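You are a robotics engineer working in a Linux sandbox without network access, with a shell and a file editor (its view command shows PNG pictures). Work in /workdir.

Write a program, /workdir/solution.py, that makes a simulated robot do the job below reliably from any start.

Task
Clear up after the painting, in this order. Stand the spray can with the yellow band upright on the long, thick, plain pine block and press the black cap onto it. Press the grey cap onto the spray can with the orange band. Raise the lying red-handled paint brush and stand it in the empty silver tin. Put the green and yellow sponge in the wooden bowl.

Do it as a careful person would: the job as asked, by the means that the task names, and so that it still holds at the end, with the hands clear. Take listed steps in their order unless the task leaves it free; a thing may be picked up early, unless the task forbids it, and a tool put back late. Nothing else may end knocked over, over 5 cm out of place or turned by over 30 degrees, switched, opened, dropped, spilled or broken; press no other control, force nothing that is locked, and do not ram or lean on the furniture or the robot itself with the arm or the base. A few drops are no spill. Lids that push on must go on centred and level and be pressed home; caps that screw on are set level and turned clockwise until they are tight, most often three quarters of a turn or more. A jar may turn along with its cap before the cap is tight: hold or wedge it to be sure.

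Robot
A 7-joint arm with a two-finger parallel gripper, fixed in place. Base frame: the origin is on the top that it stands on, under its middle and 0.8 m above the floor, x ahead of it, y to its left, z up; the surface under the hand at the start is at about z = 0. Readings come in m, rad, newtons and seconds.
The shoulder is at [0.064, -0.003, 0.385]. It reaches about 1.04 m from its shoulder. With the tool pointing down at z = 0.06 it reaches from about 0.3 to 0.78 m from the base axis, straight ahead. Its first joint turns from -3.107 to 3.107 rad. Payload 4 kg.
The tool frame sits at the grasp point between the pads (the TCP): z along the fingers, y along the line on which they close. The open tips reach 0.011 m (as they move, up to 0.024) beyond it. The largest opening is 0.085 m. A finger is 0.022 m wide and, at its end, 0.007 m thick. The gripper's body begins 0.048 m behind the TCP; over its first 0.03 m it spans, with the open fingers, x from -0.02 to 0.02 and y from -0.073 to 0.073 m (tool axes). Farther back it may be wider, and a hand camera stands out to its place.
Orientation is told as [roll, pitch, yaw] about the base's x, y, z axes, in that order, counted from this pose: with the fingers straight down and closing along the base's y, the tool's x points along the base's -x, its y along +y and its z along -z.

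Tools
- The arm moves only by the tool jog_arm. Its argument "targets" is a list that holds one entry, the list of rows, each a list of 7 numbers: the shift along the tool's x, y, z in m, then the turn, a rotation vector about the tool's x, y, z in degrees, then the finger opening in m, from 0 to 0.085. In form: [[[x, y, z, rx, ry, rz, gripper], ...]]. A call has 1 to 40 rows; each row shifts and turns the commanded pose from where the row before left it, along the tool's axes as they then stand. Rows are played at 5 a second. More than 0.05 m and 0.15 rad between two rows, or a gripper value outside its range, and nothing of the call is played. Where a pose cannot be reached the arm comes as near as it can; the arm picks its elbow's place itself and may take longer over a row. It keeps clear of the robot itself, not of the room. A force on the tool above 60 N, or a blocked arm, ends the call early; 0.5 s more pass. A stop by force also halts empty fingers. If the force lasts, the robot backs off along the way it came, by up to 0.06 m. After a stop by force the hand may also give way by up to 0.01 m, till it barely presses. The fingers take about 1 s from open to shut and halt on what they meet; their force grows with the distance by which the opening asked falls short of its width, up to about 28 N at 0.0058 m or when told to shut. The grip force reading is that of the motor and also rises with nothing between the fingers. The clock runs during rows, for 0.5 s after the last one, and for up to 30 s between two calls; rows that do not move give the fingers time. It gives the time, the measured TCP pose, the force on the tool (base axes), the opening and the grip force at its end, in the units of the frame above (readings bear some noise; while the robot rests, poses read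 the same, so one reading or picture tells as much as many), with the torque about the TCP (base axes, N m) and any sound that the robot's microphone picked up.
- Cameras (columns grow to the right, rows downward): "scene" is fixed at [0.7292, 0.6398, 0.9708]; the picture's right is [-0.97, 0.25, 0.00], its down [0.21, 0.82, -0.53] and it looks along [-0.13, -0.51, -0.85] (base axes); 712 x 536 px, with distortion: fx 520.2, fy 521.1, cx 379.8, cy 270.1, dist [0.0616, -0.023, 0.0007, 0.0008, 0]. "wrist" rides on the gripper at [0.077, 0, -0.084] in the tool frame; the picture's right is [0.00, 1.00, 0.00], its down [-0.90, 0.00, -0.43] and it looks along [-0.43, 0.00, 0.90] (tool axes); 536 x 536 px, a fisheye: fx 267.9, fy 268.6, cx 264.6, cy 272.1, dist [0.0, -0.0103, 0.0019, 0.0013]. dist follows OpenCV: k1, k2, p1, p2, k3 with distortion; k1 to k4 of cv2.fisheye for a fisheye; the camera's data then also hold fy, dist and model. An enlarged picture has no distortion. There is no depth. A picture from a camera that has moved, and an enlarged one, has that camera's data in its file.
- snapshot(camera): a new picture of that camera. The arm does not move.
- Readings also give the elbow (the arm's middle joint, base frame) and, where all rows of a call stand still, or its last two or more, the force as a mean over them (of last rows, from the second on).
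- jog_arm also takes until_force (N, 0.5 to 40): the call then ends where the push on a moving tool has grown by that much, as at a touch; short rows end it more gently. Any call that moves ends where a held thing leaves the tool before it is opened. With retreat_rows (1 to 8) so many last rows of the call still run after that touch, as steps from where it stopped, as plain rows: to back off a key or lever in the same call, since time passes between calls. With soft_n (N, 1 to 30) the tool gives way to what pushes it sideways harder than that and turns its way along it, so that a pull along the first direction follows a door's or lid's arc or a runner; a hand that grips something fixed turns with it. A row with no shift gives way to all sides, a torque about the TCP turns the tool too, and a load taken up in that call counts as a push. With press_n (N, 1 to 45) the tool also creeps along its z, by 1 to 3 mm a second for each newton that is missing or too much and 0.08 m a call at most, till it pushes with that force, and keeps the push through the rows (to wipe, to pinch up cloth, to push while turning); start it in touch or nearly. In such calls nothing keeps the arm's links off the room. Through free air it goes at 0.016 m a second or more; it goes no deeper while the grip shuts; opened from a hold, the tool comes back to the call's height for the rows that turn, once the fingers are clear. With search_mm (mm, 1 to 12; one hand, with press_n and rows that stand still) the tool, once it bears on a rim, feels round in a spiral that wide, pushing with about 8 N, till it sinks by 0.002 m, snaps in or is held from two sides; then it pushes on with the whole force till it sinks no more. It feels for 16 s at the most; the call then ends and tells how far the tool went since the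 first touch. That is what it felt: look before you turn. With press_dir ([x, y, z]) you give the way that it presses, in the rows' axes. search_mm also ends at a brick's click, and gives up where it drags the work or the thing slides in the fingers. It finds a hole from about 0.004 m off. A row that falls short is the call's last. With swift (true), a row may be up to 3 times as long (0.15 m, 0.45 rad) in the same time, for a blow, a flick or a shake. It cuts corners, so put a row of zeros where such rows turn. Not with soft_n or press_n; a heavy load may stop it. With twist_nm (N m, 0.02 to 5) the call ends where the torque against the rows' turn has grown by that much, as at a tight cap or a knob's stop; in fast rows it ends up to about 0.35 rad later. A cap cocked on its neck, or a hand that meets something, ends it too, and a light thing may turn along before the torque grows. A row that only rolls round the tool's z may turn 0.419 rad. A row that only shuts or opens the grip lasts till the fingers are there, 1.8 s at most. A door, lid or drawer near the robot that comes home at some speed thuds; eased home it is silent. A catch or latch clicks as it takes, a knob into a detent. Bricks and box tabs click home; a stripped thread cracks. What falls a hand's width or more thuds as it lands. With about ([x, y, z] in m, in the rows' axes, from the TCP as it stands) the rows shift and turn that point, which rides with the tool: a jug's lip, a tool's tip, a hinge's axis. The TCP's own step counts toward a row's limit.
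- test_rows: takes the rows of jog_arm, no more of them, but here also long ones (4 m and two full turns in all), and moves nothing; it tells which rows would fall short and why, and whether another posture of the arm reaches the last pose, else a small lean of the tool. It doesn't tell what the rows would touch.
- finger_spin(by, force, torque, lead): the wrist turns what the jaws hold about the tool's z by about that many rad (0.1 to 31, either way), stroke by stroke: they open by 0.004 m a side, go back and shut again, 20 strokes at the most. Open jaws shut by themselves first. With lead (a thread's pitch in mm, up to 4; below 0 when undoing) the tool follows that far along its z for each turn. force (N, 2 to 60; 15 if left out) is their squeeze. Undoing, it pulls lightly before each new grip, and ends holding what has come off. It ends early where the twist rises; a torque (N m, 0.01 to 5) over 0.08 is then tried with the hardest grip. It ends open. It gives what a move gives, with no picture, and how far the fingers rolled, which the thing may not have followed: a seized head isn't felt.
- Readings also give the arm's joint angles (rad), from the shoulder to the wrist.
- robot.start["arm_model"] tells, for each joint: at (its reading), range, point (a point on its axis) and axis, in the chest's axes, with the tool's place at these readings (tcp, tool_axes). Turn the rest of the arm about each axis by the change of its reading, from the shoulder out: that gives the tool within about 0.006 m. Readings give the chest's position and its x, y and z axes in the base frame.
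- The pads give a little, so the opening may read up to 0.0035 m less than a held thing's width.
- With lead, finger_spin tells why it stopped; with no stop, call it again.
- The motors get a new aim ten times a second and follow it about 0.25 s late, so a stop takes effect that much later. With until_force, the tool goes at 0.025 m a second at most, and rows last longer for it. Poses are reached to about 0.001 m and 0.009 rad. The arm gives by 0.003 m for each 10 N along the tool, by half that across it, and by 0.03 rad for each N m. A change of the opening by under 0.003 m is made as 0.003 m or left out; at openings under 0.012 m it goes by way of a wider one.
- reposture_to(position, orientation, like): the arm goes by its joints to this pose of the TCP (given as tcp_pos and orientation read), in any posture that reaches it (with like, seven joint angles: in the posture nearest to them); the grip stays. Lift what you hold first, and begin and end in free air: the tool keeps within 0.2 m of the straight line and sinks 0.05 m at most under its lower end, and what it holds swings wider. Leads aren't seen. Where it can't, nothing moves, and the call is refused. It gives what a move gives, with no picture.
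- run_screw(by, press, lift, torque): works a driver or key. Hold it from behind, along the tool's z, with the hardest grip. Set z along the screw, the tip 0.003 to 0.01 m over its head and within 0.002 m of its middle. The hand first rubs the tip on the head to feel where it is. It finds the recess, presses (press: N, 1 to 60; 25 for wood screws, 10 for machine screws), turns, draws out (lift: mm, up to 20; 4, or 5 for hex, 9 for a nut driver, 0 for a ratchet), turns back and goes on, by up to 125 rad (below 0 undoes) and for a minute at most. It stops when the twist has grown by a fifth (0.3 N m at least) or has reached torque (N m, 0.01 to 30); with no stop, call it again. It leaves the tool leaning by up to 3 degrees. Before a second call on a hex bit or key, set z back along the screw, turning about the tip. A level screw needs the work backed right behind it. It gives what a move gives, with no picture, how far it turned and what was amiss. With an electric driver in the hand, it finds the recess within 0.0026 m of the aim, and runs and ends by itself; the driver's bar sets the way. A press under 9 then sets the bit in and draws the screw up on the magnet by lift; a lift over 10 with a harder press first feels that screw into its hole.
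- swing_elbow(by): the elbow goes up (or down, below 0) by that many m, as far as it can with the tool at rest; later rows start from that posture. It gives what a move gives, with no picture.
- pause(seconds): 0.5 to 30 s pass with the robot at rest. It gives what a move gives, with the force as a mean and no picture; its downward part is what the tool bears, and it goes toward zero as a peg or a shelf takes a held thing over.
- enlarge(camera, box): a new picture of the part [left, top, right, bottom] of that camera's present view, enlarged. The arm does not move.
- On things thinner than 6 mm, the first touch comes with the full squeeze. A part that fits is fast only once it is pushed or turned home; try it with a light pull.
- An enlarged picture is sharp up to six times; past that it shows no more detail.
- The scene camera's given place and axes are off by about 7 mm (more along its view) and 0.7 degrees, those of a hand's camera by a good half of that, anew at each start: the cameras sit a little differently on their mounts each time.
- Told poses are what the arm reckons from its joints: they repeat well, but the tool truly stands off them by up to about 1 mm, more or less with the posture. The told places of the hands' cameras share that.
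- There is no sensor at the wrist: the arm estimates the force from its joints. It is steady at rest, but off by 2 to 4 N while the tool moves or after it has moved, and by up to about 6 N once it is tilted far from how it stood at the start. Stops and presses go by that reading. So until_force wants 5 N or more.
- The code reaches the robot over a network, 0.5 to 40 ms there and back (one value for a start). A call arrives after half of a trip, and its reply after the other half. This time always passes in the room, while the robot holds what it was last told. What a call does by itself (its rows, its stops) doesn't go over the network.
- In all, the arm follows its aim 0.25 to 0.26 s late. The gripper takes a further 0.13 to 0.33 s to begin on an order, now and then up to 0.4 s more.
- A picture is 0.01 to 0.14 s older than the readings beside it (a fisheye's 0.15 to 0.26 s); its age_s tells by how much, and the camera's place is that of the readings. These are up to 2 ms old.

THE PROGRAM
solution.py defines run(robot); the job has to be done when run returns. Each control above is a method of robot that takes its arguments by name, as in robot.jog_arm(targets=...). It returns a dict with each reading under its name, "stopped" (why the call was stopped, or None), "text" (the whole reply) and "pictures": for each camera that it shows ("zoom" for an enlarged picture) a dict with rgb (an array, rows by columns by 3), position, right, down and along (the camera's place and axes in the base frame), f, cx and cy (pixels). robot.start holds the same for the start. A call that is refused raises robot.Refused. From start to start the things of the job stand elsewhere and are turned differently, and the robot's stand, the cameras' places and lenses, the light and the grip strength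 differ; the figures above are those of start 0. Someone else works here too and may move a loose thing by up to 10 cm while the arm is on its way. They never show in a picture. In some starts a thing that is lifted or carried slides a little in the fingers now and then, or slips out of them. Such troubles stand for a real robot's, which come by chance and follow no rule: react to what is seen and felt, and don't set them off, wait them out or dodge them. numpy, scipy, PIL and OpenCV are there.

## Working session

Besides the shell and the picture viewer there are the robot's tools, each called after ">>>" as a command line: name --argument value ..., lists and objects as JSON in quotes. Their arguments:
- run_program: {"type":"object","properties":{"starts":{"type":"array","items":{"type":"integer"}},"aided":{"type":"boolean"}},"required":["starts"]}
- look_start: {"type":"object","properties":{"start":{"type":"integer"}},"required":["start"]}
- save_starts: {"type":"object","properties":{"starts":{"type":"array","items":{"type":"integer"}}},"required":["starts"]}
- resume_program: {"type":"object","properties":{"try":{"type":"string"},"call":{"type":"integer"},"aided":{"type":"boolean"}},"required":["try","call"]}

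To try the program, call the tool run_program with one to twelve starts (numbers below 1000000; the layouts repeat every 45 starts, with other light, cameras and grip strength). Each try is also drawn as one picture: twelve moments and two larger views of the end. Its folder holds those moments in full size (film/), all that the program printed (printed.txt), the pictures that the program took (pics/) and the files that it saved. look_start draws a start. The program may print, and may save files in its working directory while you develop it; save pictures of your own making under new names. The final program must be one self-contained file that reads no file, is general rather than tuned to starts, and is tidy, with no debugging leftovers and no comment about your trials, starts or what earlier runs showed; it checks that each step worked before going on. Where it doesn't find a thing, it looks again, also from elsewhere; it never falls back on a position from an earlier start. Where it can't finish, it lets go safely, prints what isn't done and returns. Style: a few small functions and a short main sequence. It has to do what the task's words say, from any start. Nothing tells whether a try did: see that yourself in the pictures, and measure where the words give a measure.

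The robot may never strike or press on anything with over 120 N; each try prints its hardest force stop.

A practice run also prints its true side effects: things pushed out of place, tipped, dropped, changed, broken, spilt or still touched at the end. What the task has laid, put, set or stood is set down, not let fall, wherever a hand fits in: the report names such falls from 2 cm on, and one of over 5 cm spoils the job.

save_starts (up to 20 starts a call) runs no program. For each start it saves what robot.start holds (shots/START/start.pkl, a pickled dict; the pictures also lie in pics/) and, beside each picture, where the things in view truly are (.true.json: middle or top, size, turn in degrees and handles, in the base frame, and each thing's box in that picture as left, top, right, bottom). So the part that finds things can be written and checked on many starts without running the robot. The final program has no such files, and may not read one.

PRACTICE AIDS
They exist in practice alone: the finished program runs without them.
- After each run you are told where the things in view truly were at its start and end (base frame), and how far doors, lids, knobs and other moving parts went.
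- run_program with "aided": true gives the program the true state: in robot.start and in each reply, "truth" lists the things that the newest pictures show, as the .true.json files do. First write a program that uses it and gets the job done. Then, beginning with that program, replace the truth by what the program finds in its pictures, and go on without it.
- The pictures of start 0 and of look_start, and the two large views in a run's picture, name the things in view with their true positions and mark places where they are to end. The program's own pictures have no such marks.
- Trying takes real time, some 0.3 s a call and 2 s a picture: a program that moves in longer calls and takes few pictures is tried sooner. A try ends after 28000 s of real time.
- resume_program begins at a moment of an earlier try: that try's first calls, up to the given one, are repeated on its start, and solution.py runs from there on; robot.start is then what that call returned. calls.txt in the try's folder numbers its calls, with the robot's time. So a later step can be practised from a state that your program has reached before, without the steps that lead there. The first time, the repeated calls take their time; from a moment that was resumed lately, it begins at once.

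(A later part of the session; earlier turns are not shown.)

```bash
cd /workdir && wc -l parts/* && cat parts/00_head.py parts/10_geom.py parts/20_arm.py
```

```text
   32 parts/00_head.py
   67 parts/10_geom.py
  105 parts/20_arm.py
   87 parts/25_shape.py
  186 parts/30_view.py
  126 parts/35_find.py
   87 parts/40_hand.py
  214 parts/50_room.py
  183 parts/60_plan.py
  265 parts/70_look.py
  184 parts/80_act.py
   72 parts/90_main.py
 1608 total
"""Clear up after the painting: cap both spray cans, stand the brush in the tin, put the sponge in the bowl.

The hand camera surveys the bench first. That calibrates both cameras, maps the obstacles in stereo and
finds the things by their shapes and colours. Each move is checked against the map before it is played,
each thing is looked at again as the hand closes in, and each step is checked before the next begins.
Poses are 4 x 4 matrices in the base frame; lengths are in m, angles in rad.
"""
import copy
import functools
import itertools
from dataclasses import dataclass

import cv2
import numpy as np
from scipy import ndimage
from scipy.optimize import least_squares, linear_sum_assignment
from scipy.sparse.csgraph import dijkstra
from scipy.spatial import cKDTree, distance_matrix
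from scipy.spatial.transform import Rotation

UP = np.array([0.0, 0.0, 1.0])
OPEN = 0.085


class Trouble(Exception):
    """A step went wrong. It may be tried again, but this counts for `weight` tries."""

    def __init__(self, text, weight=1):
        super().__init__(text)
        self.weight = weight


# ---------------------------------------------------------------- poses

def frame(position=(0, 0, 0), turn=(0, 0, 0)):
    """The pose with this position and rotation vector."""
    pose = np.eye(4)
    pose[:3, :3] = cv2.Rodrigues(np.array(turn, float))[0]
    pose[:3, 3] = position
    return pose


def carry(pose, points):
    return np.asarray(points) @ pose[:3, :3].T + pose[:3, 3]


def shifted(pose, shift):
    return frame(shift) @ pose


def turn_of(matrix):
    return Rotation.from_matrix(matrix[:3, :3]).as_rotvec()


def gap(a, b):
    """Distance and angle between two poses."""
    return np.linalg.norm(a[:3, 3] - b[:3, 3]), np.linalg.norm(turn_of(a[:3, :3].T @ b[:3, :3]))


def between(a, b, share):
    pose = a @ frame(turn=share * turn_of(a[:3, :3].T @ b[:3, :3]))
    pose[:3, 3] = a[:3, 3] + share * (b[:3, 3] - a[:3, 3])
    return pose


def aim(position, heading, tilt):
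    """Tool pose that leans from straight down towards a heading, with the hand camera on that side."""
    return frame(position, heading * UP) @ frame(turn=(0, -tilt, 0)) @ frame(turn=(np.pi, 0, 0))


def frames(shifts, turns):
    """Many poses at once."""
    poses = np.tile(np.eye(4), (len(shifts), 1, 1))
    poses[:, :3, :3], poses[:, :3, 3] = Rotation.from_rotvec(turns).as_matrix(), shifts
    return poses


def grid_of(radius, step):
    """Level points, evenly spaced, that fill a disc round the origin."""
    x, y = np.meshgrid(*[step * np.arange(-int(radius / step), int(radius / step) + 1)] * 2)
    return np.dstack([x, y, 0 * x])[np.hypot(x, y) <= radius]


def thinned(points, step, least=1):
    """One point for each cube of this size that holds at least so many."""
    points = points.reshape(-1, 3)
    cubes = np.round(points / step).astype(np.int64) @ [1 << 40, 1 << 20, 1]
    _, first, counts = np.unique(cubes, return_index=True, return_counts=True)
    return points[first[counts >= least]]


def unit(vectors):
    return vectors / (np.linalg.norm(vectors, axis=-1, keepdims=True) + 1e-12)


def wrap(angle):
    return (angle + np.pi) % (2 * np.pi) - np.pi


# ---------------------------------------------------------------- the arm's geometry

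HAND = np.array([*[[0.007, y, -0.06, 0.014] for y in (-0.014, 0, 0.014)],
                 [0, 0.018, -0.082, 0.034], [0, -0.018, -0.082, 0.034], [0, 0, -0.105, 0.041], [0, 0, -0.135, 0.043],
                 [0, 0, -0.165, 0.043], [0, 0, -0.2, 0.045], [0, 0, -0.235, 0.047], [0, 0, -0.27, 0.052],
                 [0.082, 0, -0.097, 0.026], [0.052, 0, -0.11, 0.02], [-0.04, 0, -0.13, 0.022],
                 [0.055, 0.028, -0.165, 0.026], [0.055, 0, -0.165, 0.028], [0.055, -0.028, -0.165, 0.026]])
SWEEP = np.array([0.7, 0.7, 0.3, 0.5, 0.25, 0.3, 0.12])  # m that the hand goes for a rad of each joint


def tip_reach(opening):
    """How far the finger tips reach beyond the TCP."""
    return 0.024 - 0.013 * (opening / OPEN) ** 2.5


def hand_balls(opening):
    """Balls (x, y, z, radius) in the tool frame that cover the hand."""
    y, tip = opening / 2, tip_reach(opening)
    finger = np.array([[0.006, y + 0.004, tip - 0.006, 0.006], [-0.006, y + 0.004, tip - 0.006, 0.006],
                       [0, y + 0.004, tip - 0.022, 0.012], [0, y + 0.009, tip - 0.042, 0.015],
                       [0, 0.6 * y + 0.029, tip - 0.058, 0.019], [0, 0.3 * y + 0.04, -0.07, 0.02]])
    return np.vstack([finger, finger * [1, -1, 1, 1], HAND])


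class Arm:
    """Forward and inverse kinematics from the robot's own arm model."""

    def __init__(self, start):
        model, chest = start["arm_model"], np.array(start["chest position"])
        self.at, self.limits = np.array(model["at"]), np.array(model["range"])
        self.points, self.axes = np.array(model["point"]) + chest, unit(np.array(model["axis"]))
        self.tool = frame(np.array(model["tcp"]) + chest, turn_of(np.array(model["tool_axes"]).T))
        tool, points, _ = self.forward(np.zeros(7))
        self.shoulder = np.array([*points[0, :2], points[1, 2]])
        self.lengths = np.diff([points[1, 2], points[3, 2], points[5, 2], tool[2, 3]])
        self.upright = tool[:3, :3]

    def forward(self, joints):
        """Tool pose, and a point and the direction of each joint's axis."""
        moved, points, axes = np.eye(4), [], []
        for point, axis, angle in zip(self.points, self.axes, joints - self.at):
            points.append(carry(moved, point))
            axes.append(moved[:3, :3] @ axis)
            step = frame(turn=axis * angle)
            step[:3, 3] = point - step[:3, :3] @ point
            moved = moved @ step
        return moved @ self.tool, np.array(points), np.array(axes)

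    def heading(self, position):
        return np.arctan2(position[1] - self.shoulder[1], position[0] - self.shoulder[0])

    def radius(self, position):
        return np.linalg.norm(position[:2] - self.shoulder[:2])

    def polar(self, heading, radius, height):
        return np.array([*(self.shoulder[:2] + radius * np.array([np.cos(heading), np.sin(heading)])), height])

    def within(self, joints, margin=0.04):
        return bool(np.all((joints > self.limits[:, 0] + margin) & (joints < self.limits[:, 1] - margin)))

    def postures(self, pose):
        """Joint angles that reach a pose with the elbow up, the least twisted wrist first."""
        upper, fore, hand = self.lengths
        wrist = pose[:3, 3] - hand * pose[:3, 2] - self.shoulder
        cosine = (wrist @ wrist - upper ** 2 - fore ** 2) / (2 * upper * fore)
        if abs(cosine) > 0.98:
            return []
        elbow, base = np.arccos(cosine), np.arctan2(wrist[1], wrist[0])
        lean = np.arctan2(np.hypot(*wrist[:2]), wrist[2]) - np.arctan2(fore * np.sin(elbow), upper + fore * cosine)
        forearm = frame(turn=base * UP) @ frame(turn=(0, lean + elbow, 0))
        rest = forearm[:3, :3].T @ pose[:3, :3] @ self.upright.T
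        twist = np.arctan2(rest[1, 2], rest[0, 2])
        roll = np.arctan2(rest[1, 0] - rest[0, 1], rest[0, 0] + rest[1, 1]) - twist
        bend = np.arccos(np.clip(rest[2, 2], -1, 1))
        both = [np.array([base, lean, 0, elbow, wrap(flip - twist), bend * np.cos(flip), wrap(flip - roll)])
                for flip in (0, np.pi)]
        return sorted((q for q in both if self.within(q, 0.08)), key=lambda q: abs(q[4]) + 0.5 * abs(q[6]))

    def follow(self, joints, goal):
        """The postures that the arm passes on a straight jog to a pose; None if it would fall short."""
        begin = self.forward(joints)[0]
        distance, angle = gap(begin, goal)
        path = []
        for share in np.linspace(0, 1, int(max(distance / 0.012, angle / 0.06)) + 2)[1:]:
            wanted = between(begin, goal, share)
            for _ in range(8):
                tool, points, axes = self.forward(joints)
                error = np.r_[wanted[:3, 3] - tool[:3, 3], turn_of(wanted[:3, :3] @ tool[:3, :3].T)]
                if np.abs(error).max() < 5e-4:
                    break
                jacobian = np.r_[np.cross(axes, tool[:3, 3] - points).T, axes.T]
                joints = joints + jacobian.T @ np.linalg.solve(jacobian @ jacobian.T + 1e-4 * np.eye(6), error)
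            if np.abs(error).max() > 2e-3 or not self.within(joints, 0.01):
                return None
            path.append(joints)
        return path

    def balls(self, joints, tool_balls):
        """Balls in the base frame that cover the links, followed by the given ones of the tool."""
        tool, points, _ = self.forward(joints)
        links = np.vstack([np.linspace(points[1], points[3], 9)[3:], np.linspace(points[3], points[5], 8)[1:]])
        radii = [0.052] * 4 + [0.06, 0.066, 0.06] + [0.05] * 4 + [0.054, 0.06]
        return np.vstack([np.c_[links, radii], np.c_[carry(tool, tool_balls[:, :3]), tool_balls[:, 3]]])
```

```bash
cd /workdir && cat parts/25_shape.py parts/30_view.py
```

```text
# ---------------------------------------------------------------- what the things look like

class Shape:
    """A solid made of stacked outlines, kept as samples of its painted faces and of the edges between them."""

    def __init__(self, rings, paint, symmetry, hollow=False):
        self.symmetry = symmetry
        walls = np.hstack([rings, rings[:, :1]])[:-2 if hollow else None]
        self.skin = thinned(ndimage.zoom(walls, (8, 5, 1), order=1), 0.006)
        self.height, self.radius = rings[..., 2].max(), np.hypot(rings[..., 0], rings[..., 1]).max()
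        ahead = np.roll(rings, -1, axis=1)
        centres = (rings[:-1] + rings[1:] + ahead[:-1] + ahead[1:]) / 4
        normals = np.cross(ahead[1:] - rings[:-1], rings[1:] - ahead[:-1]) / 2
        self.faces, self.areas = centres.reshape(-1, 3), np.linalg.norm(normals, axis=-1).ravel()
        self.normals = unit(normals).reshape(-1, 3)
        self.paints = np.array([paint(*face) for face in self.faces])
        index = np.arange(len(self.faces)).reshape(centres.shape[:2])
        tails = np.vstack([rings[1:-1].reshape(-1, 3), ahead[:-1].reshape(-1, 3)])
        heads = np.vstack([ahead[1:-1].reshape(-1, 3), ahead[1:].reshape(-1, 3)])
        self.edges, self.tangents = (tails + heads) / 2, heads - tails
        self.lengths = np.linalg.norm(self.tangents, axis=1)
        a, b = self.sides = np.array([np.r_[index[:-1].ravel(), index.ravel()],
                                      np.r_[index[1:].ravel(), np.roll(index, -1, axis=1).ravel()]])
        self.marked = (self.paints[a] != self.paints[b]) | (np.sum(self.normals[a] * self.normals[b], 1) < 0.3)


def lathe(profile, hollow=False):
    """A round shape from rows of radius, height and the paint from there up."""
    around = np.arange(24) * np.pi / 12
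    rings = np.array([np.c_[r * np.cos(around), r * np.sin(around), np.full(24, z)] for r, z, _ in profile])
    middles = np.array([row[:2] for row in profile[:-1]]) / 2 + np.array([row[:2] for row in profile[1:]]) / 2
    return Shape(rings, lambda x, y, z: profile[np.argmin(np.hypot(*(middles - [np.hypot(x, y), z]).T))][2], 0, hollow)


def slab(outline, layers, paint, symmetry):
    """A flat shape from half its outline, as (x, half width), and layers, as (height, share of the width)."""
    x, y = np.vstack([np.array(outline) * [1, -1], outline[-2:0:-1]]).T
    return Shape(np.array([np.c_[x, y * share, np.full(len(x), z)] for z, share in layers]), paint, symmetry)


def can_shape(band):
    return lathe([(0, 0, ""), *[(0.0327, z, "") for z in (0, 0.033, 0.066, 0.1)], (0.0327, 0.133, band),
                  (0.0327, 0.1445, ""), (0.0285, 0.152, ""), (0.0215, 0.158, ""), (0.0158, 0.1635, ""),
                  (0.0158, 0.1665, "steel"), (0.013, 0.1665, ""), (0.008, 0.1635, ""), (0.008, 0.1775, "white"),
                  (0, 0.1775, "")])


def cap_shape(paint):
    return lathe([(0, 0, "dark"), (0.018, 0, "dark"), (0.031, 0, paint), *[(0.033, z, paint) for z in (0, 0.016, 0.032)],
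                  (0.0325, 0.049, paint), (0.029, 0.052, paint), (0.018, 0.052, paint), (0, 0.052, "")])


def sponge_shape(waist, ends):
    side = [(0.046, 0), (0.046, 0.013), (0.046, ends - 0.004), (0.042, ends), (0.028, (waist + 2 * ends) / 3), (0.012, waist)]
    return slab([(-x, y) for x, y in side] + side[::-1],
                [(0, 0), (0, 0.5), (0, 1), (0.026, 1), (0.032, 1), (0.032, 0.5), (0.032, 0)],
                lambda x, y, z: "green" if z > 0.026 else "foam", 2)


def brush_shape(end):
    """The brush, from the tip of its handle as far as x = `end`."""
    side = [(-0.112, 0), (-0.108, 0.009), (-0.099, 0.013), (-0.083, 0.015), (-0.067, 0.014), (-0.05, 0.0118),
            (-0.035, 0.01), (-0.022, 0.012), (-0.01, 0.017), (0.003, 0.0215), (0.016, 0.0245), (0.035, 0.025),
            (0.054, 0.025), (0.072, 0.0255), (0.09, 0.026), (0.108, 0.0265), (0.109, 0.013)]
    return slab([point for point in side if point[0] <= end] + [(end, 0)],
                [(0.002, 0), (0.002, 0.6), (0.006, 1), (0.011, 1), (0.015, 0.6), (0.015, 0)],
                lambda x, y, z: "red" if x < 0.016 else "" if x < 0.054 else "black", 1)


SHAPES = {
    "yellow can": can_shape("yellow"),
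    "orange can": can_shape("orange"),
    "black cap": cap_shape("black"),
    "grey cap": cap_shape("grey"),
    "tin": lathe([(0, 0, ""), (0.0375, 0, ""), (0.0375, 0.037, ""), (0.0375, 0.074, ""), (0.0375, 0.11, "dark"),
                  (0.022, 0.11, "dark"), (0, 0.11, "")], hollow=True),
    "bowl": lathe([(0, 0, "wood"), (0.035, 0, "wood"), (0.055, 0.016, "wood"), (0.066, 0.038, "wood"),
                   (0.069, 0.06, "wood"), (0.04, 0.06, "wood"), (0, 0.06, "")], hollow=True),
    "block": slab([(-0.1, 0), (-0.1, 0.017), *[(x, 0.035) for x in np.linspace(-0.1, 0.1, 9)], (0.1, 0.017), (0.1, 0)],
                  [(0, 0), (0, 1), (0.038, 1), (0.038, 0.5), (0.038, 0)],
                  lambda x, y, z: "pine" if z > 0.03 else "", 2),
    "sponge": sponge_shape(0.031, 0.031),
    "brush": brush_shape(0.109),
}
PINCHED_SPONGE, HANDLE = sponge_shape(0.0235, 0.029), brush_shape(-0.01)


# ---------------------------------------------------------------- pictures

OPPONENTS = np.float32([[1 / 3, 1, 0], [1 / 3, -1, 1], [1 / 3, 0, -1]])


@dataclass
class Camera:
    """What has been learnt of a camera: its true pose in the frame of its told one, and how it shows the bench."""
    fix: np.ndarray
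    bench: np.ndarray


class View:
    """A picture with its camera; the balls `hidden_by` cover the parts of it that don't count."""

    def __init__(self, picture, camera, hidden_by):
        self.rgb, self.camera, self.fields = picture["rgb"], camera, {}
        self.told = frame(picture["position"], turn_of(np.c_[picture["right"], picture["down"], picture["along"]]))
        self.focal = np.array([picture["f"], picture.get("fy", picture["f"])])
        self.centre = np.array([picture["cx"], picture["cy"]])
        self.fisheye = picture.get("model") == "fisheye"
        self.dist = np.array(picture.get("dist", np.zeros(5)), float)
        self.mask = self.unhidden(hidden_by)
        self.tones = np.log(self.rgb.astype(np.float32) + 12) @ OPPONENTS

    @property
    def pose(self):
        return self.told @ self.camera.fix

    @property
    def eye(self):
        return self.pose[:3, 3]

    def pixels(self, points):
        """Where points of the base frame fall in the picture."""
        pose = self.pose
        x, y, z = np.moveaxis((points - pose[:3, 3]) @ pose[:3, :3], -1, 0)
        k = self.dist
        if self.fisheye:
            off = np.hypot(x, y) + 1e-9
            angle = np.arctan2(off, z)
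            s = angle * angle
            scale = angle * (1 + s * (k[0] + s * (k[1] + s * (k[2] + s * k[3])))) / off
            x, y = x * scale, y * scale
        else:
            x, y = x / np.maximum(z, 1e-3), y / np.maximum(z, 1e-3)
            s = np.minimum(x * x + y * y, 1.5)
            scale = 1 + s * (k[0] + s * (k[1] + s * k[4]))
            x, y = (x * scale + 2 * k[2] * x * y + k[3] * (s + 2 * x * x),
                    y * scale + 2 * k[3] * x * y + k[2] * (s + 2 * y * y))
        return np.stack([x, y], -1) * self.focal + self.centre

    def unhidden(self, balls):
        """Mask of the pixels that show the room: inside the lens's circle and not behind these balls."""
        mask = np.zeros(self.rgb.shape[:2], np.uint8)
        mask[2:-2, 2:-2] = 1
        if self.fisheye:
            rows, columns = np.indices(mask.shape)
            mask[np.hypot(columns - self.centre[0], rows - self.centre[1]) > 1.05 * self.focal[0]] = 0
        around = np.linspace(0, 2 * np.pi, 24)[:, None]
        for ball in balls:
            way, distance = unit(ball[:3] - self.eye), np.linalg.norm(ball[:3] - self.eye)
            if distance > 1.2 * ball[3] and way @ self.pose[:3, 2] > 0.3:
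                side = unit(np.cross(way, self.pose[:3, 1]))
                ring = np.cos(around) * side + np.sin(around) * np.cross(way, side)
                rim = self.pixels(self.eye + way + np.tan(np.arcsin(ball[3] / distance)) * ring)
                cv2.fillPoly(mask, [np.clip(rim, -5000, 5000).astype(np.int32)], 0)
        return mask

    def past(self, points):
        """This view, less what a solid with these surface points hides."""
        view = copy.copy(self)
        view.mask, view.fields = self.mask.copy(), {}
        cv2.fillConvexPoly(view.mask, cv2.convexHull(np.clip(self.pixels(points), -5000, 5000).astype(np.int32)), 0)
        view.mask = cv2.erode(view.mask, np.ones((5, 5)))
        return view

    def sample(self, image, points, smooth=True):
        """An image of this view, read where the points fall; 0 outside it."""
        pixels = self.pixels(points).astype(np.float32)
        return read(image, pixels, smooth)

    def contours(self, blur):
        """Strength and doubled direction of the picture's edges at a blur (in pixels), and the mask."""
        blur = 0.8 * 2 ** int(np.clip(np.round(np.log2(blur / 0.8)), 0, 4))
        if blur not in self.fields:
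            soft = cv2.GaussianBlur(self.rgb @ OPPONENTS, (0, 0), blur)
            dy, dx = np.gradient(soft * np.float32(2.5 * np.hypot(blur, 1) / np.exp(self.camera.bench[0])), axis=(0, 1))
            xx, yy, xy = (dx * dx).sum(2), (dy * dy).sum(2), (dx * dy).sum(2)
            nearby = cv2.dilate(xx + yy, np.ones((2 * int(blur + 1.5) + 1,) * 2)) + np.float32(0.1 ** 2)
            self.fields[blur] = np.dstack([(yy - xx) / nearby, -2 * xy / nearby, np.ones_like(xx)]) * self.mask[..., None]
        return self.fields[blur]


def read(image, pixels, smooth=True):
    """An image's values at an array of (column, row) places."""
    flat = np.asarray(pixels, np.float32).reshape(-1, 2)
    padded = np.vstack([flat, np.zeros((512 - len(flat) % 512, 2), np.float32)]).reshape(-1, 512, 2)
    values = cv2.remap(image, padded, None, cv2.INTER_LINEAR if smooth else cv2.INTER_NEAREST)
    return values.reshape(-1, *image.shape[2:])[:len(flat)].reshape(*pixels.shape[:-1], *image.shape[2:])


def grain(rgb, width):
    """The fine texture of a picture, freed of its brightness."""
    light = np.log(cv2.cvtColor(rgb, cv2.COLOR_RGB2GRAY).astype(np.float32) + 10)
    return light - cv2.GaussianBlur(light, (0, 0), width)


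def nearness(view, other, rays):
    """Inverse distance along rays of a view, by stereo with another; NaN where the two don't match."""
    step, span = 1 / 270, 112
    base, length = unit(other.eye - view.eye), np.linalg.norm(other.eye - view.eye)
    side = unit(np.cross(view.pose[:3, 2], base))
    ahead = np.cross(base, side)
    along, around = np.arange(-1.1 - span * step, 1.1, step), np.arange(-1.1, 1.1, step)[:, None, None]
    grid = np.sin(along)[:, None] * base + np.cos(along)[:, None] * (np.cos(around) * ahead + np.sin(around) * side)
    pair = [np.clip(128 + 350 * v.sample(grain(v.rgb, 4) * v.mask, v.eye + grid), 0, 255).astype(np.uint8)
            for v in (view, other)]
    matcher = cv2.StereoSGBM_create(0, span, 5, P1=200, P2=1600, disp12MaxDiff=1, uniquenessRatio=10,
                                    speckleWindowSize=60, speckleRange=1, mode=cv2.STEREO_SGBM_MODE_HH)
    angle = np.arcsin(rays @ base)
    where = np.stack([angle - along[0], np.arctan2(rays @ side, rays @ ahead) + 1.1], -1) / step
    parallax = read(matcher.compute(*pair).astype(np.float32), where, False) * step / 16
    inverse = np.sin(parallax) / (length * np.cos(angle - parallax))
    good = (parallax > 6 * step) & (other.sample(other.mask, view.eye + rays / (inverse[..., None] + 1e-6), False) > 0)
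    return np.where(good, inverse, np.nan)


def surface(view, first, second):
    """The surface points of a view on which two stereo pairs agree, in its camera's axes."""
    x, y = np.meshgrid(*[np.arange(-1.04, 1.04, 1 / 200)] * 2)
    angle = np.hypot(x, y)
    rays = np.stack([x * np.sinc(angle / np.pi), y * np.sinc(angle / np.pi), np.cos(angle)], -1) @ view.pose[:3, :3].T
    a, b = nearness(view, first, rays), nearness(view, second, rays)
    good = (np.abs(a - b) < 0.05 + 0.015 * a) & (view.sample(view.mask, view.eye + rays, False) > 0)
    labels, _ = ndimage.label(good)
    good &= np.bincount(labels.ravel())[labels] >= 12
    return rays[good] @ view.pose[:3, :3] * 2 / (a + b)[good, None]


def bench_matches(views, middle):
    """For each two views, the rays (in camera axes) on which both see the same spots of the bench's grain."""
    step = 0.0015
    x, y = np.meshgrid(*[np.arange(-0.65, 0.65, step)] * 2)
    grid = np.dstack([x, y, 0 * x]) + middle
    flats, masks = [], []
    for view in views:
        pixels = view.pixels(grid).astype(np.float32)
        steep = view.eye[2] > 0.55 * np.linalg.norm(grid - view.eye, axis=-1)
        masks.append(cv2.erode(cv2.remap(view.mask, pixels, None, cv2.INTER_NEAREST) * steep, np.ones((15, 15))))
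        flat = cv2.GaussianBlur(grain(cv2.remap(view.rgb, pixels, None, cv2.INTER_CUBIC), 5), (0, 0), 1)
        flat /= np.sqrt(cv2.GaussianBlur(flat ** 2, (0, 0), 6) + 1e-5)
        flats.append(np.clip(128 + 50 * flat, 0, 255).astype(np.uint8))
    for i, j in itertools.combinations(range(len(views)), 2):
        here = np.argwhere((masks[i] & masks[j])[::20, ::20])[:, ::-1].astype(np.float32) * 20
        if len(here) >= 20:
            there, _, unlike = cv2.calcOpticalFlowPyrLK(flats[i], flats[j], here, None, winSize=(25, 25), maxLevel=2)
            back = cv2.calcOpticalFlowPyrLK(flats[j], flats[i], there, None, winSize=(25, 25), maxLevel=2)[0]
            good = (np.hypot(*(back - here).T) < 0.5) & (np.hypot(*(there - here).T) < 20) & (unlike.ravel() < 26)
            yield [(view, unit(np.c_[spots[good] * step, np.zeros(good.sum())] + grid[0, 0] - view.eye)
                    @ view.pose[:3, :3]) for view, spots in ((views[i], here), (views[j], there))]


def calibrate(views, middle):
    """Correct the views' cameras so that all views agree on the bench top, and note its colour in each."""
    matches = list(bench_matches(views, middle))
    cameras = list({id(view.camera): view.camera for view in views}.values())

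    def landing(view, rays):
        pose = view.pose
        rays = rays @ pose[:3, :3].T
        return pose[:2, 3] - rays[:, :2] * pose[2, 3] / rays[:, 2:]

    def misses(errors):
        for camera, error in zip(cameras, errors.reshape(-1, 6)):
            camera.fix = frame(error[:3], error[3:])
        return np.concatenate([(landing(*a) - landing(*b)).ravel() for a, b in matches] + [0.1 * errors])

    errors = np.zeros(6 * len(cameras))
    for tolerance in (0.003, 0.0007):
        errors = least_squares(misses, errors, loss="cauchy", f_scale=tolerance).x
    misses(errors)
    spots = middle + grid_of(0.3, 0.02)
    for camera in cameras:
        camera.bench = np.median(np.vstack([view.sample(view.tones, spots)[view.sample(view.mask, spots, False) > 0]
                                            for view in views if view.camera is camera]), axis=0)
```

```bash
cd /workdir && cat parts/35_find.py parts/40_hand.py parts/50_room.py
```

```text
# ---------------------------------------------------------------- finding things

# Brightness, redness and yellowness against the bench's (as logarithms), and how far each may be off.
PAINTS = {"white": ([0.6, -0.27, -0.43], [0.35, 0.08, 0.1]), "grey": ([0.1, -0.26, -0.44], [0.3, 0.08, 0.12]),
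          "black": ([-0.85, -0.16, -0.36], [0.45, 0.13, 0.2]), "dark": ([-0.9, -0.19, -0.34], [0.38, 0.09, 0.15]),
          "yellow": ([-0.35, 0, 0.85], [0.35, 0.1, 0.35]), "orange": ([-0.15, 0.3, 0.33], [0.35, 0.14, 0.25]),
          "green": ([-0.85, -0.44, -0.05], [0.35, 0.16, 0.14]), "foam": ([-0.25, -0.03, 0.29], [0.3, 0.1, 0.18]),
          "red": ([-0.32, 0.58, -0.36], [0.35, 0.27, 0.18]), "pine": ([0.38, -0.12, -0.16], [0.2, 0.05, 0.07]),
          "wood": ([-0.22, 0.09, 0], [0.35, 0.12, 0.18]), "steel": ([0.45, -0.2, -0.35], [0.6, 0.12, 0.16])}
# The same for faces that are turned up to the light, where that changes a paint much.
LIT = {**PAINTS, "green": ([-0.45, -0.64, -0.16], [0.25, 0.2, 0.12]), "foam": ([0.35, -0.18, 0.12], [0.25, 0.08, 0.14])}
SURE, LIKELY, FOUND = 0.5, 0.42, 0.33  # likenesses that leave no doubt, little doubt, and that will just do
RANDOM = np.random.default_rng(0)


def paint_match(view, points, paints):
    """How well the view's colours at the points match the paints, and which of the points it shows."""
    pixels = view.pixels(points)
    off = (read(view.tones, pixels) - view.camera.bench - paints[..., 0, :]) / paints[..., 1, :]
    return 1 / (1 + np.sum(off * off, -1) / 4) ** 2, read(view.mask, pixels, False)


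def likeness(shape, poses, views, tolerance):
    """For each pose, how well the shape's edges and paints match the views: about 1 at best, 0 at worst."""
    sums = np.zeros((2, 2, len(poses)))
    painted = np.flatnonzero((shape.paints != "") & (shape.areas > 0))
    shaded, lit = (np.array([paints[name] for name in shape.paints[painted]]) for paints in (PAINTS, LIT))
    upward = np.clip(poses[:, 2, :3] @ shape.normals[painted].T, 0, 1)[..., None, None]

    def add(kind, owners, weights, match, shown):
        weights = weights * shown / (np.bincount(owners, weights, len(poses))[owners] + 1e-12)
        sums[kind] += [np.bincount(owners, weights * match, len(poses)), np.bincount(owners, weights, len(poses))]

    def placed(points, owners, which):
        return (points @ poses[:, :3, :3].transpose(0, 2, 1) + poses[:, None, :3, 3])[owners, which]

    for view in views:
        eyes = np.einsum("bi,bij->bj", view.eye - poses[:, :3, 3], poses[:, :3, :3])
        facing = eyes @ shape.normals.T - np.sum(shape.normals * shape.faces, 1)
        a, b = (facing > 0)[:, shape.sides[0]], (facing > 0)[:, shape.sides[1]]
        owners, which = np.nonzero(((a != b) | (shape.marked & a)) & (shape.lengths > 0))
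        pixels = view.pixels(placed(shape.edges, owners, which))
        dx, dy = (view.pixels(placed(shape.edges + shape.tangents / 20, owners, which)) - pixels).T
        field = read(view.contours(tolerance * view.focal[0] / np.median(np.linalg.norm(eyes, axis=1))), pixels)
        length = np.hypot(dx, dy) + 1e-9
        add(0, owners, length, (field[:, 0] * (dx * dx - dy * dy) + field[:, 1] * 2 * dx * dy) / length ** 2, field[:, 2])
        owners, which = np.nonzero(facing[:, painted] > 0)
        paints = shaded[which] + upward[owners, which] * (lit - shaded)[which]
        add(1, owners, (facing * shape.areas)[owners, painted[which]],
            *paint_match(view, placed(shape.faces[painted], owners, which), paints))
    edges, colours = sums[:, 0] / (sums[:, 1] + 0.15)
    return np.sqrt(np.maximum(edges + 0.05, 0) * (colours + 0.1))


def refine(shape, pose, views, spread, pivot=None, doubt=0):
    """The best pose near a given one, and its score. `spread` tells the play along and about the pivot's axes;
    the score is the likeness, less up to `doubt` for a pose that is far from the given one."""
    spread, count, first = np.array(spread, float), 40 * np.count_nonzero(spread), pose

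    def scores_of(poses, tolerance):
        change = np.linalg.norm((poses - first)[:, :3] * [0.07, 0.07, 0.07, 1], axis=(1, 2))
        return likeness(shape, poses, views, tolerance) - doubt * np.minimum(change / 0.025, 1)

    while True:
        axes = frame(carry(pose, shape.height / 2 * UP)) if pivot is None else pivot
        steps = RANDOM.normal(size=(count, 6)) * spread
        steps[0] = 0
        tolerance = max(spread[:3].max(), spread[3:].max() * shape.radius * 0.7)
        trials = axes @ frames(steps[:, :3], steps[:, 3:]) @ np.linalg.inv(axes) @ pose
        scores = scores_of(trials, min(0.7 * tolerance, 0.006))
        step = np.average(steps[np.argsort(-scores)[:8]], axis=0, weights=np.arange(8, 0, -1))
        pose = axes @ frame(step[:3], step[3:]) @ np.linalg.inv(axes) @ pose
        spread *= 0.7
        if tolerance < 0.0005:
            return pose, scores_of(pose[None], 0.0015)[0]


def likeliest(guesses):
    """The best of some (pose, score)."""
    return max(guesses, key=lambda guess: guess[1])


def is_round(shape, pose):
    """Whether the shape, so posed, looks the same from all sides."""
    return not shape.symmetry and abs(pose[2, 2]) > 0.9


def slide(shape, pose, views):
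    """The best pose near a given one, on the same level."""
    return refine(shape, pose, views, [0.005, 0.005, 0, 0, 0, 0 if is_round(shape, pose) else 0.07])


def search(shape, rest, views, spots, count=4):
    """The likeliest few poses of a shape that rests so on one of the spots, with their likeness, best first."""
    if len(spots) == 0:
        return []
    yaws = [0.0]
    if not is_round(shape, rest):
        painted = np.flatnonzero((shape.paints != "") & (shape.areas > 0) & (shape.normals @ rest[2, :3] > 0.9))
        tops = carry(rest, shape.faces[painted])
        top = np.argmin(np.linalg.norm(tops[:, :2], axis=1))
        paint = np.array(LIT[shape.paints[painted[top]]])
        match, shown = np.stack([paint_match(view, spots + tops[top, 2] * UP, paint) for view in views], 1)
        spots = spots[np.argsort(-(match * shown).sum(0) / (shown.sum(0) + 0.5))[:300]]
        rest = shifted(rest, -tops[top] * [1, 1, 0])
        yaws = np.arange(0, np.pi if shape.symmetry == 2 and abs(rest[2, 2]) > 0.9 else 2 * np.pi, np.pi / 16)
    poses = frames(np.repeat(spots, len(yaws), 0), np.outer(np.tile(yaws, len(spots)), UP)) @ rest
    scores = np.concatenate([likeness(shape, part, views, 0.006) for part in np.array_split(poses, len(poses) // 400 + 1)])
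    found = []
    for _ in range(count):
        best = poses[np.argmax(scores)]
        scores[np.linalg.norm(poses[:, :3, 3] - best[:3, 3], axis=1) < 0.025] = -1
        found.append(slide(shape, best, views))
    return sorted(found, key=lambda item: -item[1])


def find_all(views, spots):
    """The poses of the things that can be found, shared out so that no two take the same place."""
    found = [(name, *item) for name, shape in SHAPES.items() for item in search(shape, np.eye(4), views, spots)]
    scores, poses = np.zeros((len(SHAPES), len(found))), {}
    for name, pose, score in found:
        cell = list(SHAPES).index(name), next(k for k, other in enumerate(found) if gap(pose, other[1])[0] < 0.03)
        if score > scores[cell]:
            scores[cell], poses[cell] = score, pose
    cells = zip(*linear_sum_assignment(scores, maximize=True))
    return {name: poses[cell] for name, cell in zip(SHAPES, cells) if scores[cell] > FOUND}


# ---------------------------------------------------------------- driving the robot

FINGERS_DOWN = np.diag([-1.0, 1.0, -1.0])


class Hand:
    """The robot's controls in terms of poses. It keeps the last readings, the poses by which it came down (`trail`),
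    and what it holds (`load`), with that thing's pose in the tool frame (`held`) and the grip on it."""

    def __init__(self, robot):
        self.robot, self.reading, self.arm = robot, robot.start, Arm(robot.start)
        self.cameras = {name: Camera(np.eye(4), np.zeros(3)) for name in ("wrist", "scene")}
        self.asked, self.trail = OPEN, []
        self.load = self.held = self.grip = None

    @property
    def joints(self):
        return np.array(self.reading["joint angles"])

    @property
    def pose(self):
        turn = Rotation.from_euler("xyz", self.reading["orientation"]).as_matrix() @ FINGERS_DOWN
        return frame(self.reading["tcp_pos"], turn_of(turn))

    @property
    def opening(self):
        return self.reading["opening"]

    def pinches(self):
        return self.reading["grasp_force"] > 2 and self.opening > 0.008

    def holds(self):
        """Whether the load is still properly in the grip, and not just caught by a narrow end."""
        return self.pinches() and (self.load == "brush" or self.opening > self.grip.width - 0.012)

    def look(self, cameras=("wrist", "scene")):
        self.reading = self.robot.pause(seconds=0.5)
        balls = self.arm.balls(self.joints, hand_balls(self.opening))
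        return [View(self.robot.snapshot(camera=name)["pictures"][name], self.cameras[name], balls) for name in cameras]

    def fingers(self, opening):
        self.asked = opening
        self.reading = self.robot.jog_arm(targets=[[[0.0] * 6 + [opening]] * 4])

    def jog(self, goal, pace=0.03, **options):
        """Go straight to a pose at `pace` m a row; returns why the call was stopped, if it was."""
        begin = self.pose
        distance, angle = gap(begin, goal)
        count = min(int(max(distance / pace, angle / 0.09)) + 1, 40)
        poses = [between(begin, goal, share) for share in np.linspace(0, 1, count + 1)]
        steps = [np.linalg.inv(a) @ b for a, b in zip(poses, poses[1:])]
        rows = [[*step[:3, 3].tolist(), *np.degrees(turn_of(step)).tolist(), self.asked] for step in steps]
        self.reading = self.robot.jog_arm(targets=[rows], **options)
        return self.reading["stopped"]

    def check(self):
        """Raise a Trouble if the last move was stopped or the load is gone."""
        if self.reading["stopped"]:
            raise Trouble(self.reading["stopped"])
        if self.load and not self.holds():
            raise Trouble("it slipped out of the fingers")

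    def swing(self, joints):
        """Go to a posture along a straight line in joint space, piece by piece; short pieces keep a load slow."""
        change = np.abs(joints - self.joints)
        pieces = int(max(change.max() / 0.7, change @ SWEEP / 0.3 if self.load else 0)) + 1
        for posture in np.linspace(self.joints, joints, pieces + 1)[1:]:
            before, pose = self.pose, self.arm.forward(posture)[0]
            angles = Rotation.from_matrix(pose[:3, :3] @ FINGERS_DOWN).as_euler("xyz")
            try:
                self.reading = self.robot.reposture_to(position=pose[:3, 3].tolist(), orientation=angles.tolist(),
                                                       like=posture.tolist())
            except self.robot.Refused:
                self.jog(pose)
            if self.reading["stopped"] and (not self.load or self.holds()):
                self.trail = [before]
                raise Trouble(self.reading["stopped"], weight=4)
            self.check()

    def back_out(self):
        """Go back up the way that the hand came down."""
        while self.trail:
            self.jog(self.trail[-1], pace=0.008)
            self.check()
            self.trail.pop()
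# ---------------------------------------------------------------- obstacles

LOW = 0.035  # the height over the bench at which things are carried, where nothing is in the way
LIFT, WANDER = [0, -0.12, 0, 0, 0, 0, 0], [0.12, 0.15, 0.05, 0.22, 0.2, 0.25, 0.2]  # a random step of the joints


def stand_points(arm):
    """The robot's own plate, column and pole."""
    def pillar(x, y, radius, top):
        turn, z = np.meshgrid(np.arange(0, 2 * np.pi, 0.3), np.arange(0.1, top, 0.015))
        return np.dstack([x + radius * np.cos(turn), y + radius * np.sin(turn), z]).reshape(-1, 3)

    plate = np.mgrid[-0.1:0.13:0.01, -0.15:0.23:0.01, 0.07:0.11:0.03].reshape(3, -1).T
    return np.vstack([plate, pillar(*arm.shoulder[:2], 0.05, 0.42), pillar(-0.06, 0.175, 0.045, 1.2)])


def solids(points):
    """Obstacle points from stereo points. What is low stands on the bench, what juts out over that is some
    centimetres thick and gets a wider berth, and what hangs high goes on up and back."""
    low = np.vstack([np.zeros(3), points[np.abs(points[:, 2]) < 0.07]])
    cells, labels, counts = np.unique(np.round(low[:, :2] / 0.008) @ [1, 1j], return_inverse=True, return_counts=True)
    tops = np.c_[cells.real * 0.008, cells.imag * 0.008, ndimage.median(low[:, 2], labels, np.arange(len(cells)))]
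    found = np.vstack([tops[(counts >= 3) & (tops[:, 2] > 0.015)], thinned(points[points[:, 2] > 0.06], 0.008)])
    found = found[cKDTree(found).query(found, k=5)[0][:, -1] < 0.016]
    standing, hanging = found[found[:, 2] < 0.19], thinned(found[found[:, 2] > 0.46], 0.03)
    below = [standing * [1, 1, share] for share in (0.4, 0.6, 0.8)]
    jutting = np.vstack([found[found[:, 2] > 0.2 + depth] - depth * UP for depth in (0, 0.022, 0.048)])
    around = [thinned(jutting, 0.01) + shift for shift in grid_of(0.015, 0.01)]
    beyond = [hanging + far * way for far in np.arange(0.03, 0.3, 0.03) for way in (UP, unit(hanging * [1, 1, 0]))]
    return np.vstack([found, thinned(np.vstack(below + around), 0.012), thinned(np.vstack(beyond), 0.03)])


@dataclass
class Way:
    """A way down to a pose of the tool: its stops, as shifts from that pose, and the postures at the first two
    and at the end."""
    cost: float
    pose: np.ndarray
    stops: list
    top: np.ndarray
    second: np.ndarray
    end: np.ndarray


def strain(joints):
    """How awkward a posture is: a twisted wrist, or joints near their limits."""
    near_limits = [0.6 - joints[3], joints[3] - 2.25, abs(joints[5]) - 1.7, abs(joints[4]) - 2.5, abs(joints[6]) - 2.5]
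    return 0.12 * abs(joints[4]) + 0.06 * abs(joints[6]) + 2 * np.maximum(near_limits, 0).sum()


def move_tester(ends, gauge, margin):
    """A function that tells whether a move between two postures keeps a margin; less will do near these ends."""
    at_ends = gauge(ends) - 0.004

    def is_free(a, b):
        path = np.linspace(a, b, int(np.abs(b - a) @ SWEEP / 0.025) + 2)
        needed = np.minimum((at_ends + 0.08 * np.abs(path[:, None] - ends) @ SWEEP).min(1), margin)
        return all(np.all(gauge(path[::every]) > needed[::every]) for every in (7, 1))

    return is_free


def cheapest_path(nodes, costs, is_free):
    """The nodes that follow the first on the cheapest chain of free moves to the second; None if there is none."""
    for _ in range(40):
        onward, path = dijkstra(costs, indices=1, return_predecessors=True)[1], [0]
        while onward[path[-1]] >= 0:
            path.append(onward[path[-1]])
        closed = [(a, b) for a, b in zip(path, path[1:]) if not is_free(nodes[a], nodes[b])]
        if not closed:
            return list(nodes[path[1:]]) or None
        for a, b in closed:
            costs[a, b] = costs[b, a] = np.inf
    return None


class Room:
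    """Where the things of the job and the obstacles are, and ways for the arm between them."""

    def __init__(self, arm, scene):
        self.arm, self.things, self.unsure, self.snapped, self.blocked = arm, {}, set(SHAPES), set(), []
        self.middle = scene["position"] - scene["along"] * scene["position"][2] / scene["along"][2]
        self.clutter, self.bench = cKDTree(stand_points(arm)), None

    def skin(self, name):
        return carry(self.things[name], SHAPES[name].skin)

    def map(self, points):
        """Take stereo points for the obstacles, less those that belong to the known things."""
        for name in self.things:
            skin = self.skin(name)
            apart = cKDTree(skin[:, :2]).query(points[:, :2], distance_upper_bound=0.03)[0]
            points = points[(apart > 0.018) | (points[:, 2] > skin[:, 2].max() + 0.03)]
        self.clutter = cKDTree(np.vstack([stand_points(self.arm), solids(points)]))
        self.bench = cKDTree(thinned(points[np.abs(points[:, 2]) < 0.008], 0.01, 2))

    def is_mapped(self, places):
        """Whether places lie over or close by the part of the bench that the survey has shown."""
        return self.bench.query(places * [1, 1, 0])[0] < 0.1

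    def gauge(self, opening, name=None, held=None, host=None):
        """A function that tells how clear postures are. The named thing is no obstacle; `held` is its pose in the
        hand, if it is there, and where `landing` is set it may touch its `host`."""
        hand = hand_balls(opening)
        load = np.zeros((0, 3)) if held is None else carry(held, thinned(SHAPES[name].skin, 0.014))
        balls = np.vstack([hand, np.c_[load, np.full(len(load), 0.002)]])
        trees = [(cKDTree(self.skin(other)), other == host) for other in self.things if other != name]

        def clearances(postures, landing=False):
            body = np.array([self.arm.balls(joints, balls) for joints in postures])
            places, links, robot = body[..., :3], body.shape[1] - len(balls), body.shape[1] - len(load)
            apart = self.clutter.query(places, distance_upper_bound=0.16)[0]
            for tree, is_host in trees:
                part = np.s_[:, :robot if is_host and landing else None]
                apart[part] = np.minimum(apart[part], tree.query(places[part], distance_upper_bound=0.16)[0])
            upper_arm = np.linalg.norm(places[:, links:, None] - places[:, None, :5], axis=-1).min(2) - 0.055
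            apart[:, links:] = np.minimum(apart[:, links:], upper_arm)
            bench = places[..., 2] + 0.02 * (body[..., 3] < 0.013)
            return np.minimum((np.minimum(apart, bench) - body[..., 3]).min(1), 0.09)

        return clearances

    def way_to(self, poses, rises, gauge, limit=np.inf, near=None):
        """The best way to one of these (price, tool pose) that ends with one of these straight drops, or None;
        postures like `near` are preferred."""
        poses = [(price + sum(np.dot(gap(pose, other), (10, 1)) < 0.4 for other in self.blocked), pose)
                 for price, pose in poses]
        ends = [(price + strain(joints) + (0 if near is None else 0.2 * np.abs(joints - near)[4:].sum()), joints, pose)
                for price, pose in poses for joints in self.arm.postures(pose)]
        best = None
        for price, joints, pose in sorted(ends, key=lambda end: end[0]):
            at_end = gauge([joints], True)[0] if price < limit else 0
            for rise, lean in itertools.product(rises, (0, 1, 4)):
                detour = 0.05 * lean + 3 * (rises[0] - rise)
                if at_end < 0.002 or price + detour + np.exp(-at_end / 0.012) > limit - 0.1:
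                    continue
                away = unit(UP - lean * unit(pose[:3, 2] * [1, 1, 0] - 1e-3 * UP)) * (0.08 + 0.015 * lean)
                way = self.way_along(pose, joints, rise, away, gauge)
                if way and way.cost + price + detour < limit:
                    best, limit = way, way.cost + price + detour
                    best.cost = limit
        return best

    def way_along(self, pose, joints, rise, away, gauge):
        """The way to a pose from `away` off the spot that is `rise` above it; None if it isn't clear."""
        descent = self.arm.follow(joints, shifted(pose, rise * UP))
        low = descent and gauge([joints] + descent, True).min()
        approach = low and low > 0.002 and self.arm.follow(descent[-1], shifted(pose, rise * UP + away))
        clear = gauge(approach) if approach else np.zeros(1)
        if clear.min() < 0.002 or clear[-1] < 0.012:
            return None
        stops = [rise * UP + share * away for share in (1, 0.5)]
        stops += [height * UP for height in np.linspace(rise, 0, int(rise / 0.065) + 2)]
        cost = np.exp(-min(low, clear.min()) / 0.012) + np.exp(-clear / 0.02).mean()
        return Way(cost, pose, stops, approach[-1], approach[(len(approach) - 1) // 2], joints)

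    def route(self, begin, end, gauge):
        """Postures by way of which the arm gets clear from one posture to another; None if it finds none."""
        for margin, tries in ((0.04, 150), (0.025, 300), (0.012, 900)):
            corners = self.connect(begin, end, move_tester([begin, end], gauge, margin), tries)
            if corners:
                return corners[1:]
        return None

    def connect(self, begin, end, is_free, tries):
        """Grow chains of free moves from both postures until two meet, and drop the corners that aren't needed."""
        if is_free(begin, end):
            return [begin, end]
        trees = [[begin]], [[end]]
        for side in np.arange(tries) % 2:
            chain = trees[side][int(len(trees[side]) * RANDOM.uniform() ** 2)]
            other = trees[1 - side][RANDOM.integers(len(trees[1 - side]))]
            via = chain[-1] + RANDOM.uniform(0, 0.4) * (other[-1] - chain[-1]) + RANDOM.normal(LIFT, WANDER)
            if self.arm.within(via) and is_free(chain[-1], via):
                trees[side].append(chain + [via])
                if is_free(via, other[-1]):
                    corners = (chain + [via] + other[::-1])[::-1 if side else 1]
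                    for k in range(len(corners) - 2, 0, -1):
                        if is_free(corners[k - 1], corners[k + 1]):
                            del corners[k]
                    return corners
        return None

    def corridor(self, line, load):
        """Postures at several heights and to both sides of a line of poses, for a hand with these points in it."""
        side = unit(np.cross(UP, line[-1][:3, 3] - line[0][:3, 3]))
        for pose in line:
            grounded = shifted(pose, -carry(pose, load)[:, 2].min() * UP)
            for across, height in itertools.product(np.arange(-0.2, 0.21, 0.05), np.arange(LOW, 0.33, 0.04)):
                yield from self.arm.postures(shifted(grounded, across * side + height * UP))

    def low_route(self, begin, end, gauge, load):
        """Like `route`, but in short steps that keep a load low and over bare bench, where a fall does least harm."""
        first, last = self.arm.forward(begin)[0], self.arm.forward(end)[0]
        count = int(max(gap(first, last)[0] / 0.05, np.abs(end - begin).max() / 0.3)) + 2
        for line in ([between(first, last, share) for share in np.linspace(0, 1, count)],
                     [self.arm.forward(joints)[0] for joints in np.linspace(begin, end, count)]):
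            nodes = np.array([begin, end, *self.corridor(line, load)])
            path = cheapest_path(nodes, self.carrying_costs(nodes, gauge, load), move_tester(nodes[:2], gauge, 0.015))
            if path:
                return path
        return self.route(begin, end, gauge)

    def carrying_costs(self, nodes, gauge, load):
        """What it costs to carry a load from each posture to each other one; the first two need not be clear."""
        clear, tools = gauge(nodes), np.array([self.arm.forward(joints)[0] for joints in nodes])
        loads = np.array([carry(tool, load) for tool in tools])
        not_bare = (self.bench.query(loads[:, ::40] * [1, 1, 0])[0] > 0.015).mean(1)
        toll = 1 + 20 * loads[..., 2].min(1).clip(0) * (1 + not_bare) + 4 * np.exp(-clear / 0.025)
        toll[2:][clear[2:] < 0.018] = np.inf
        steps = distance_matrix(tools[:, :3, 3], tools[:, :3, 3]) + 0.04 * distance_matrix(nodes, nodes, p=1)
        return np.where(steps < 0.17, (steps + 0.01) * (toll + toll[:, None]), np.inf)
```

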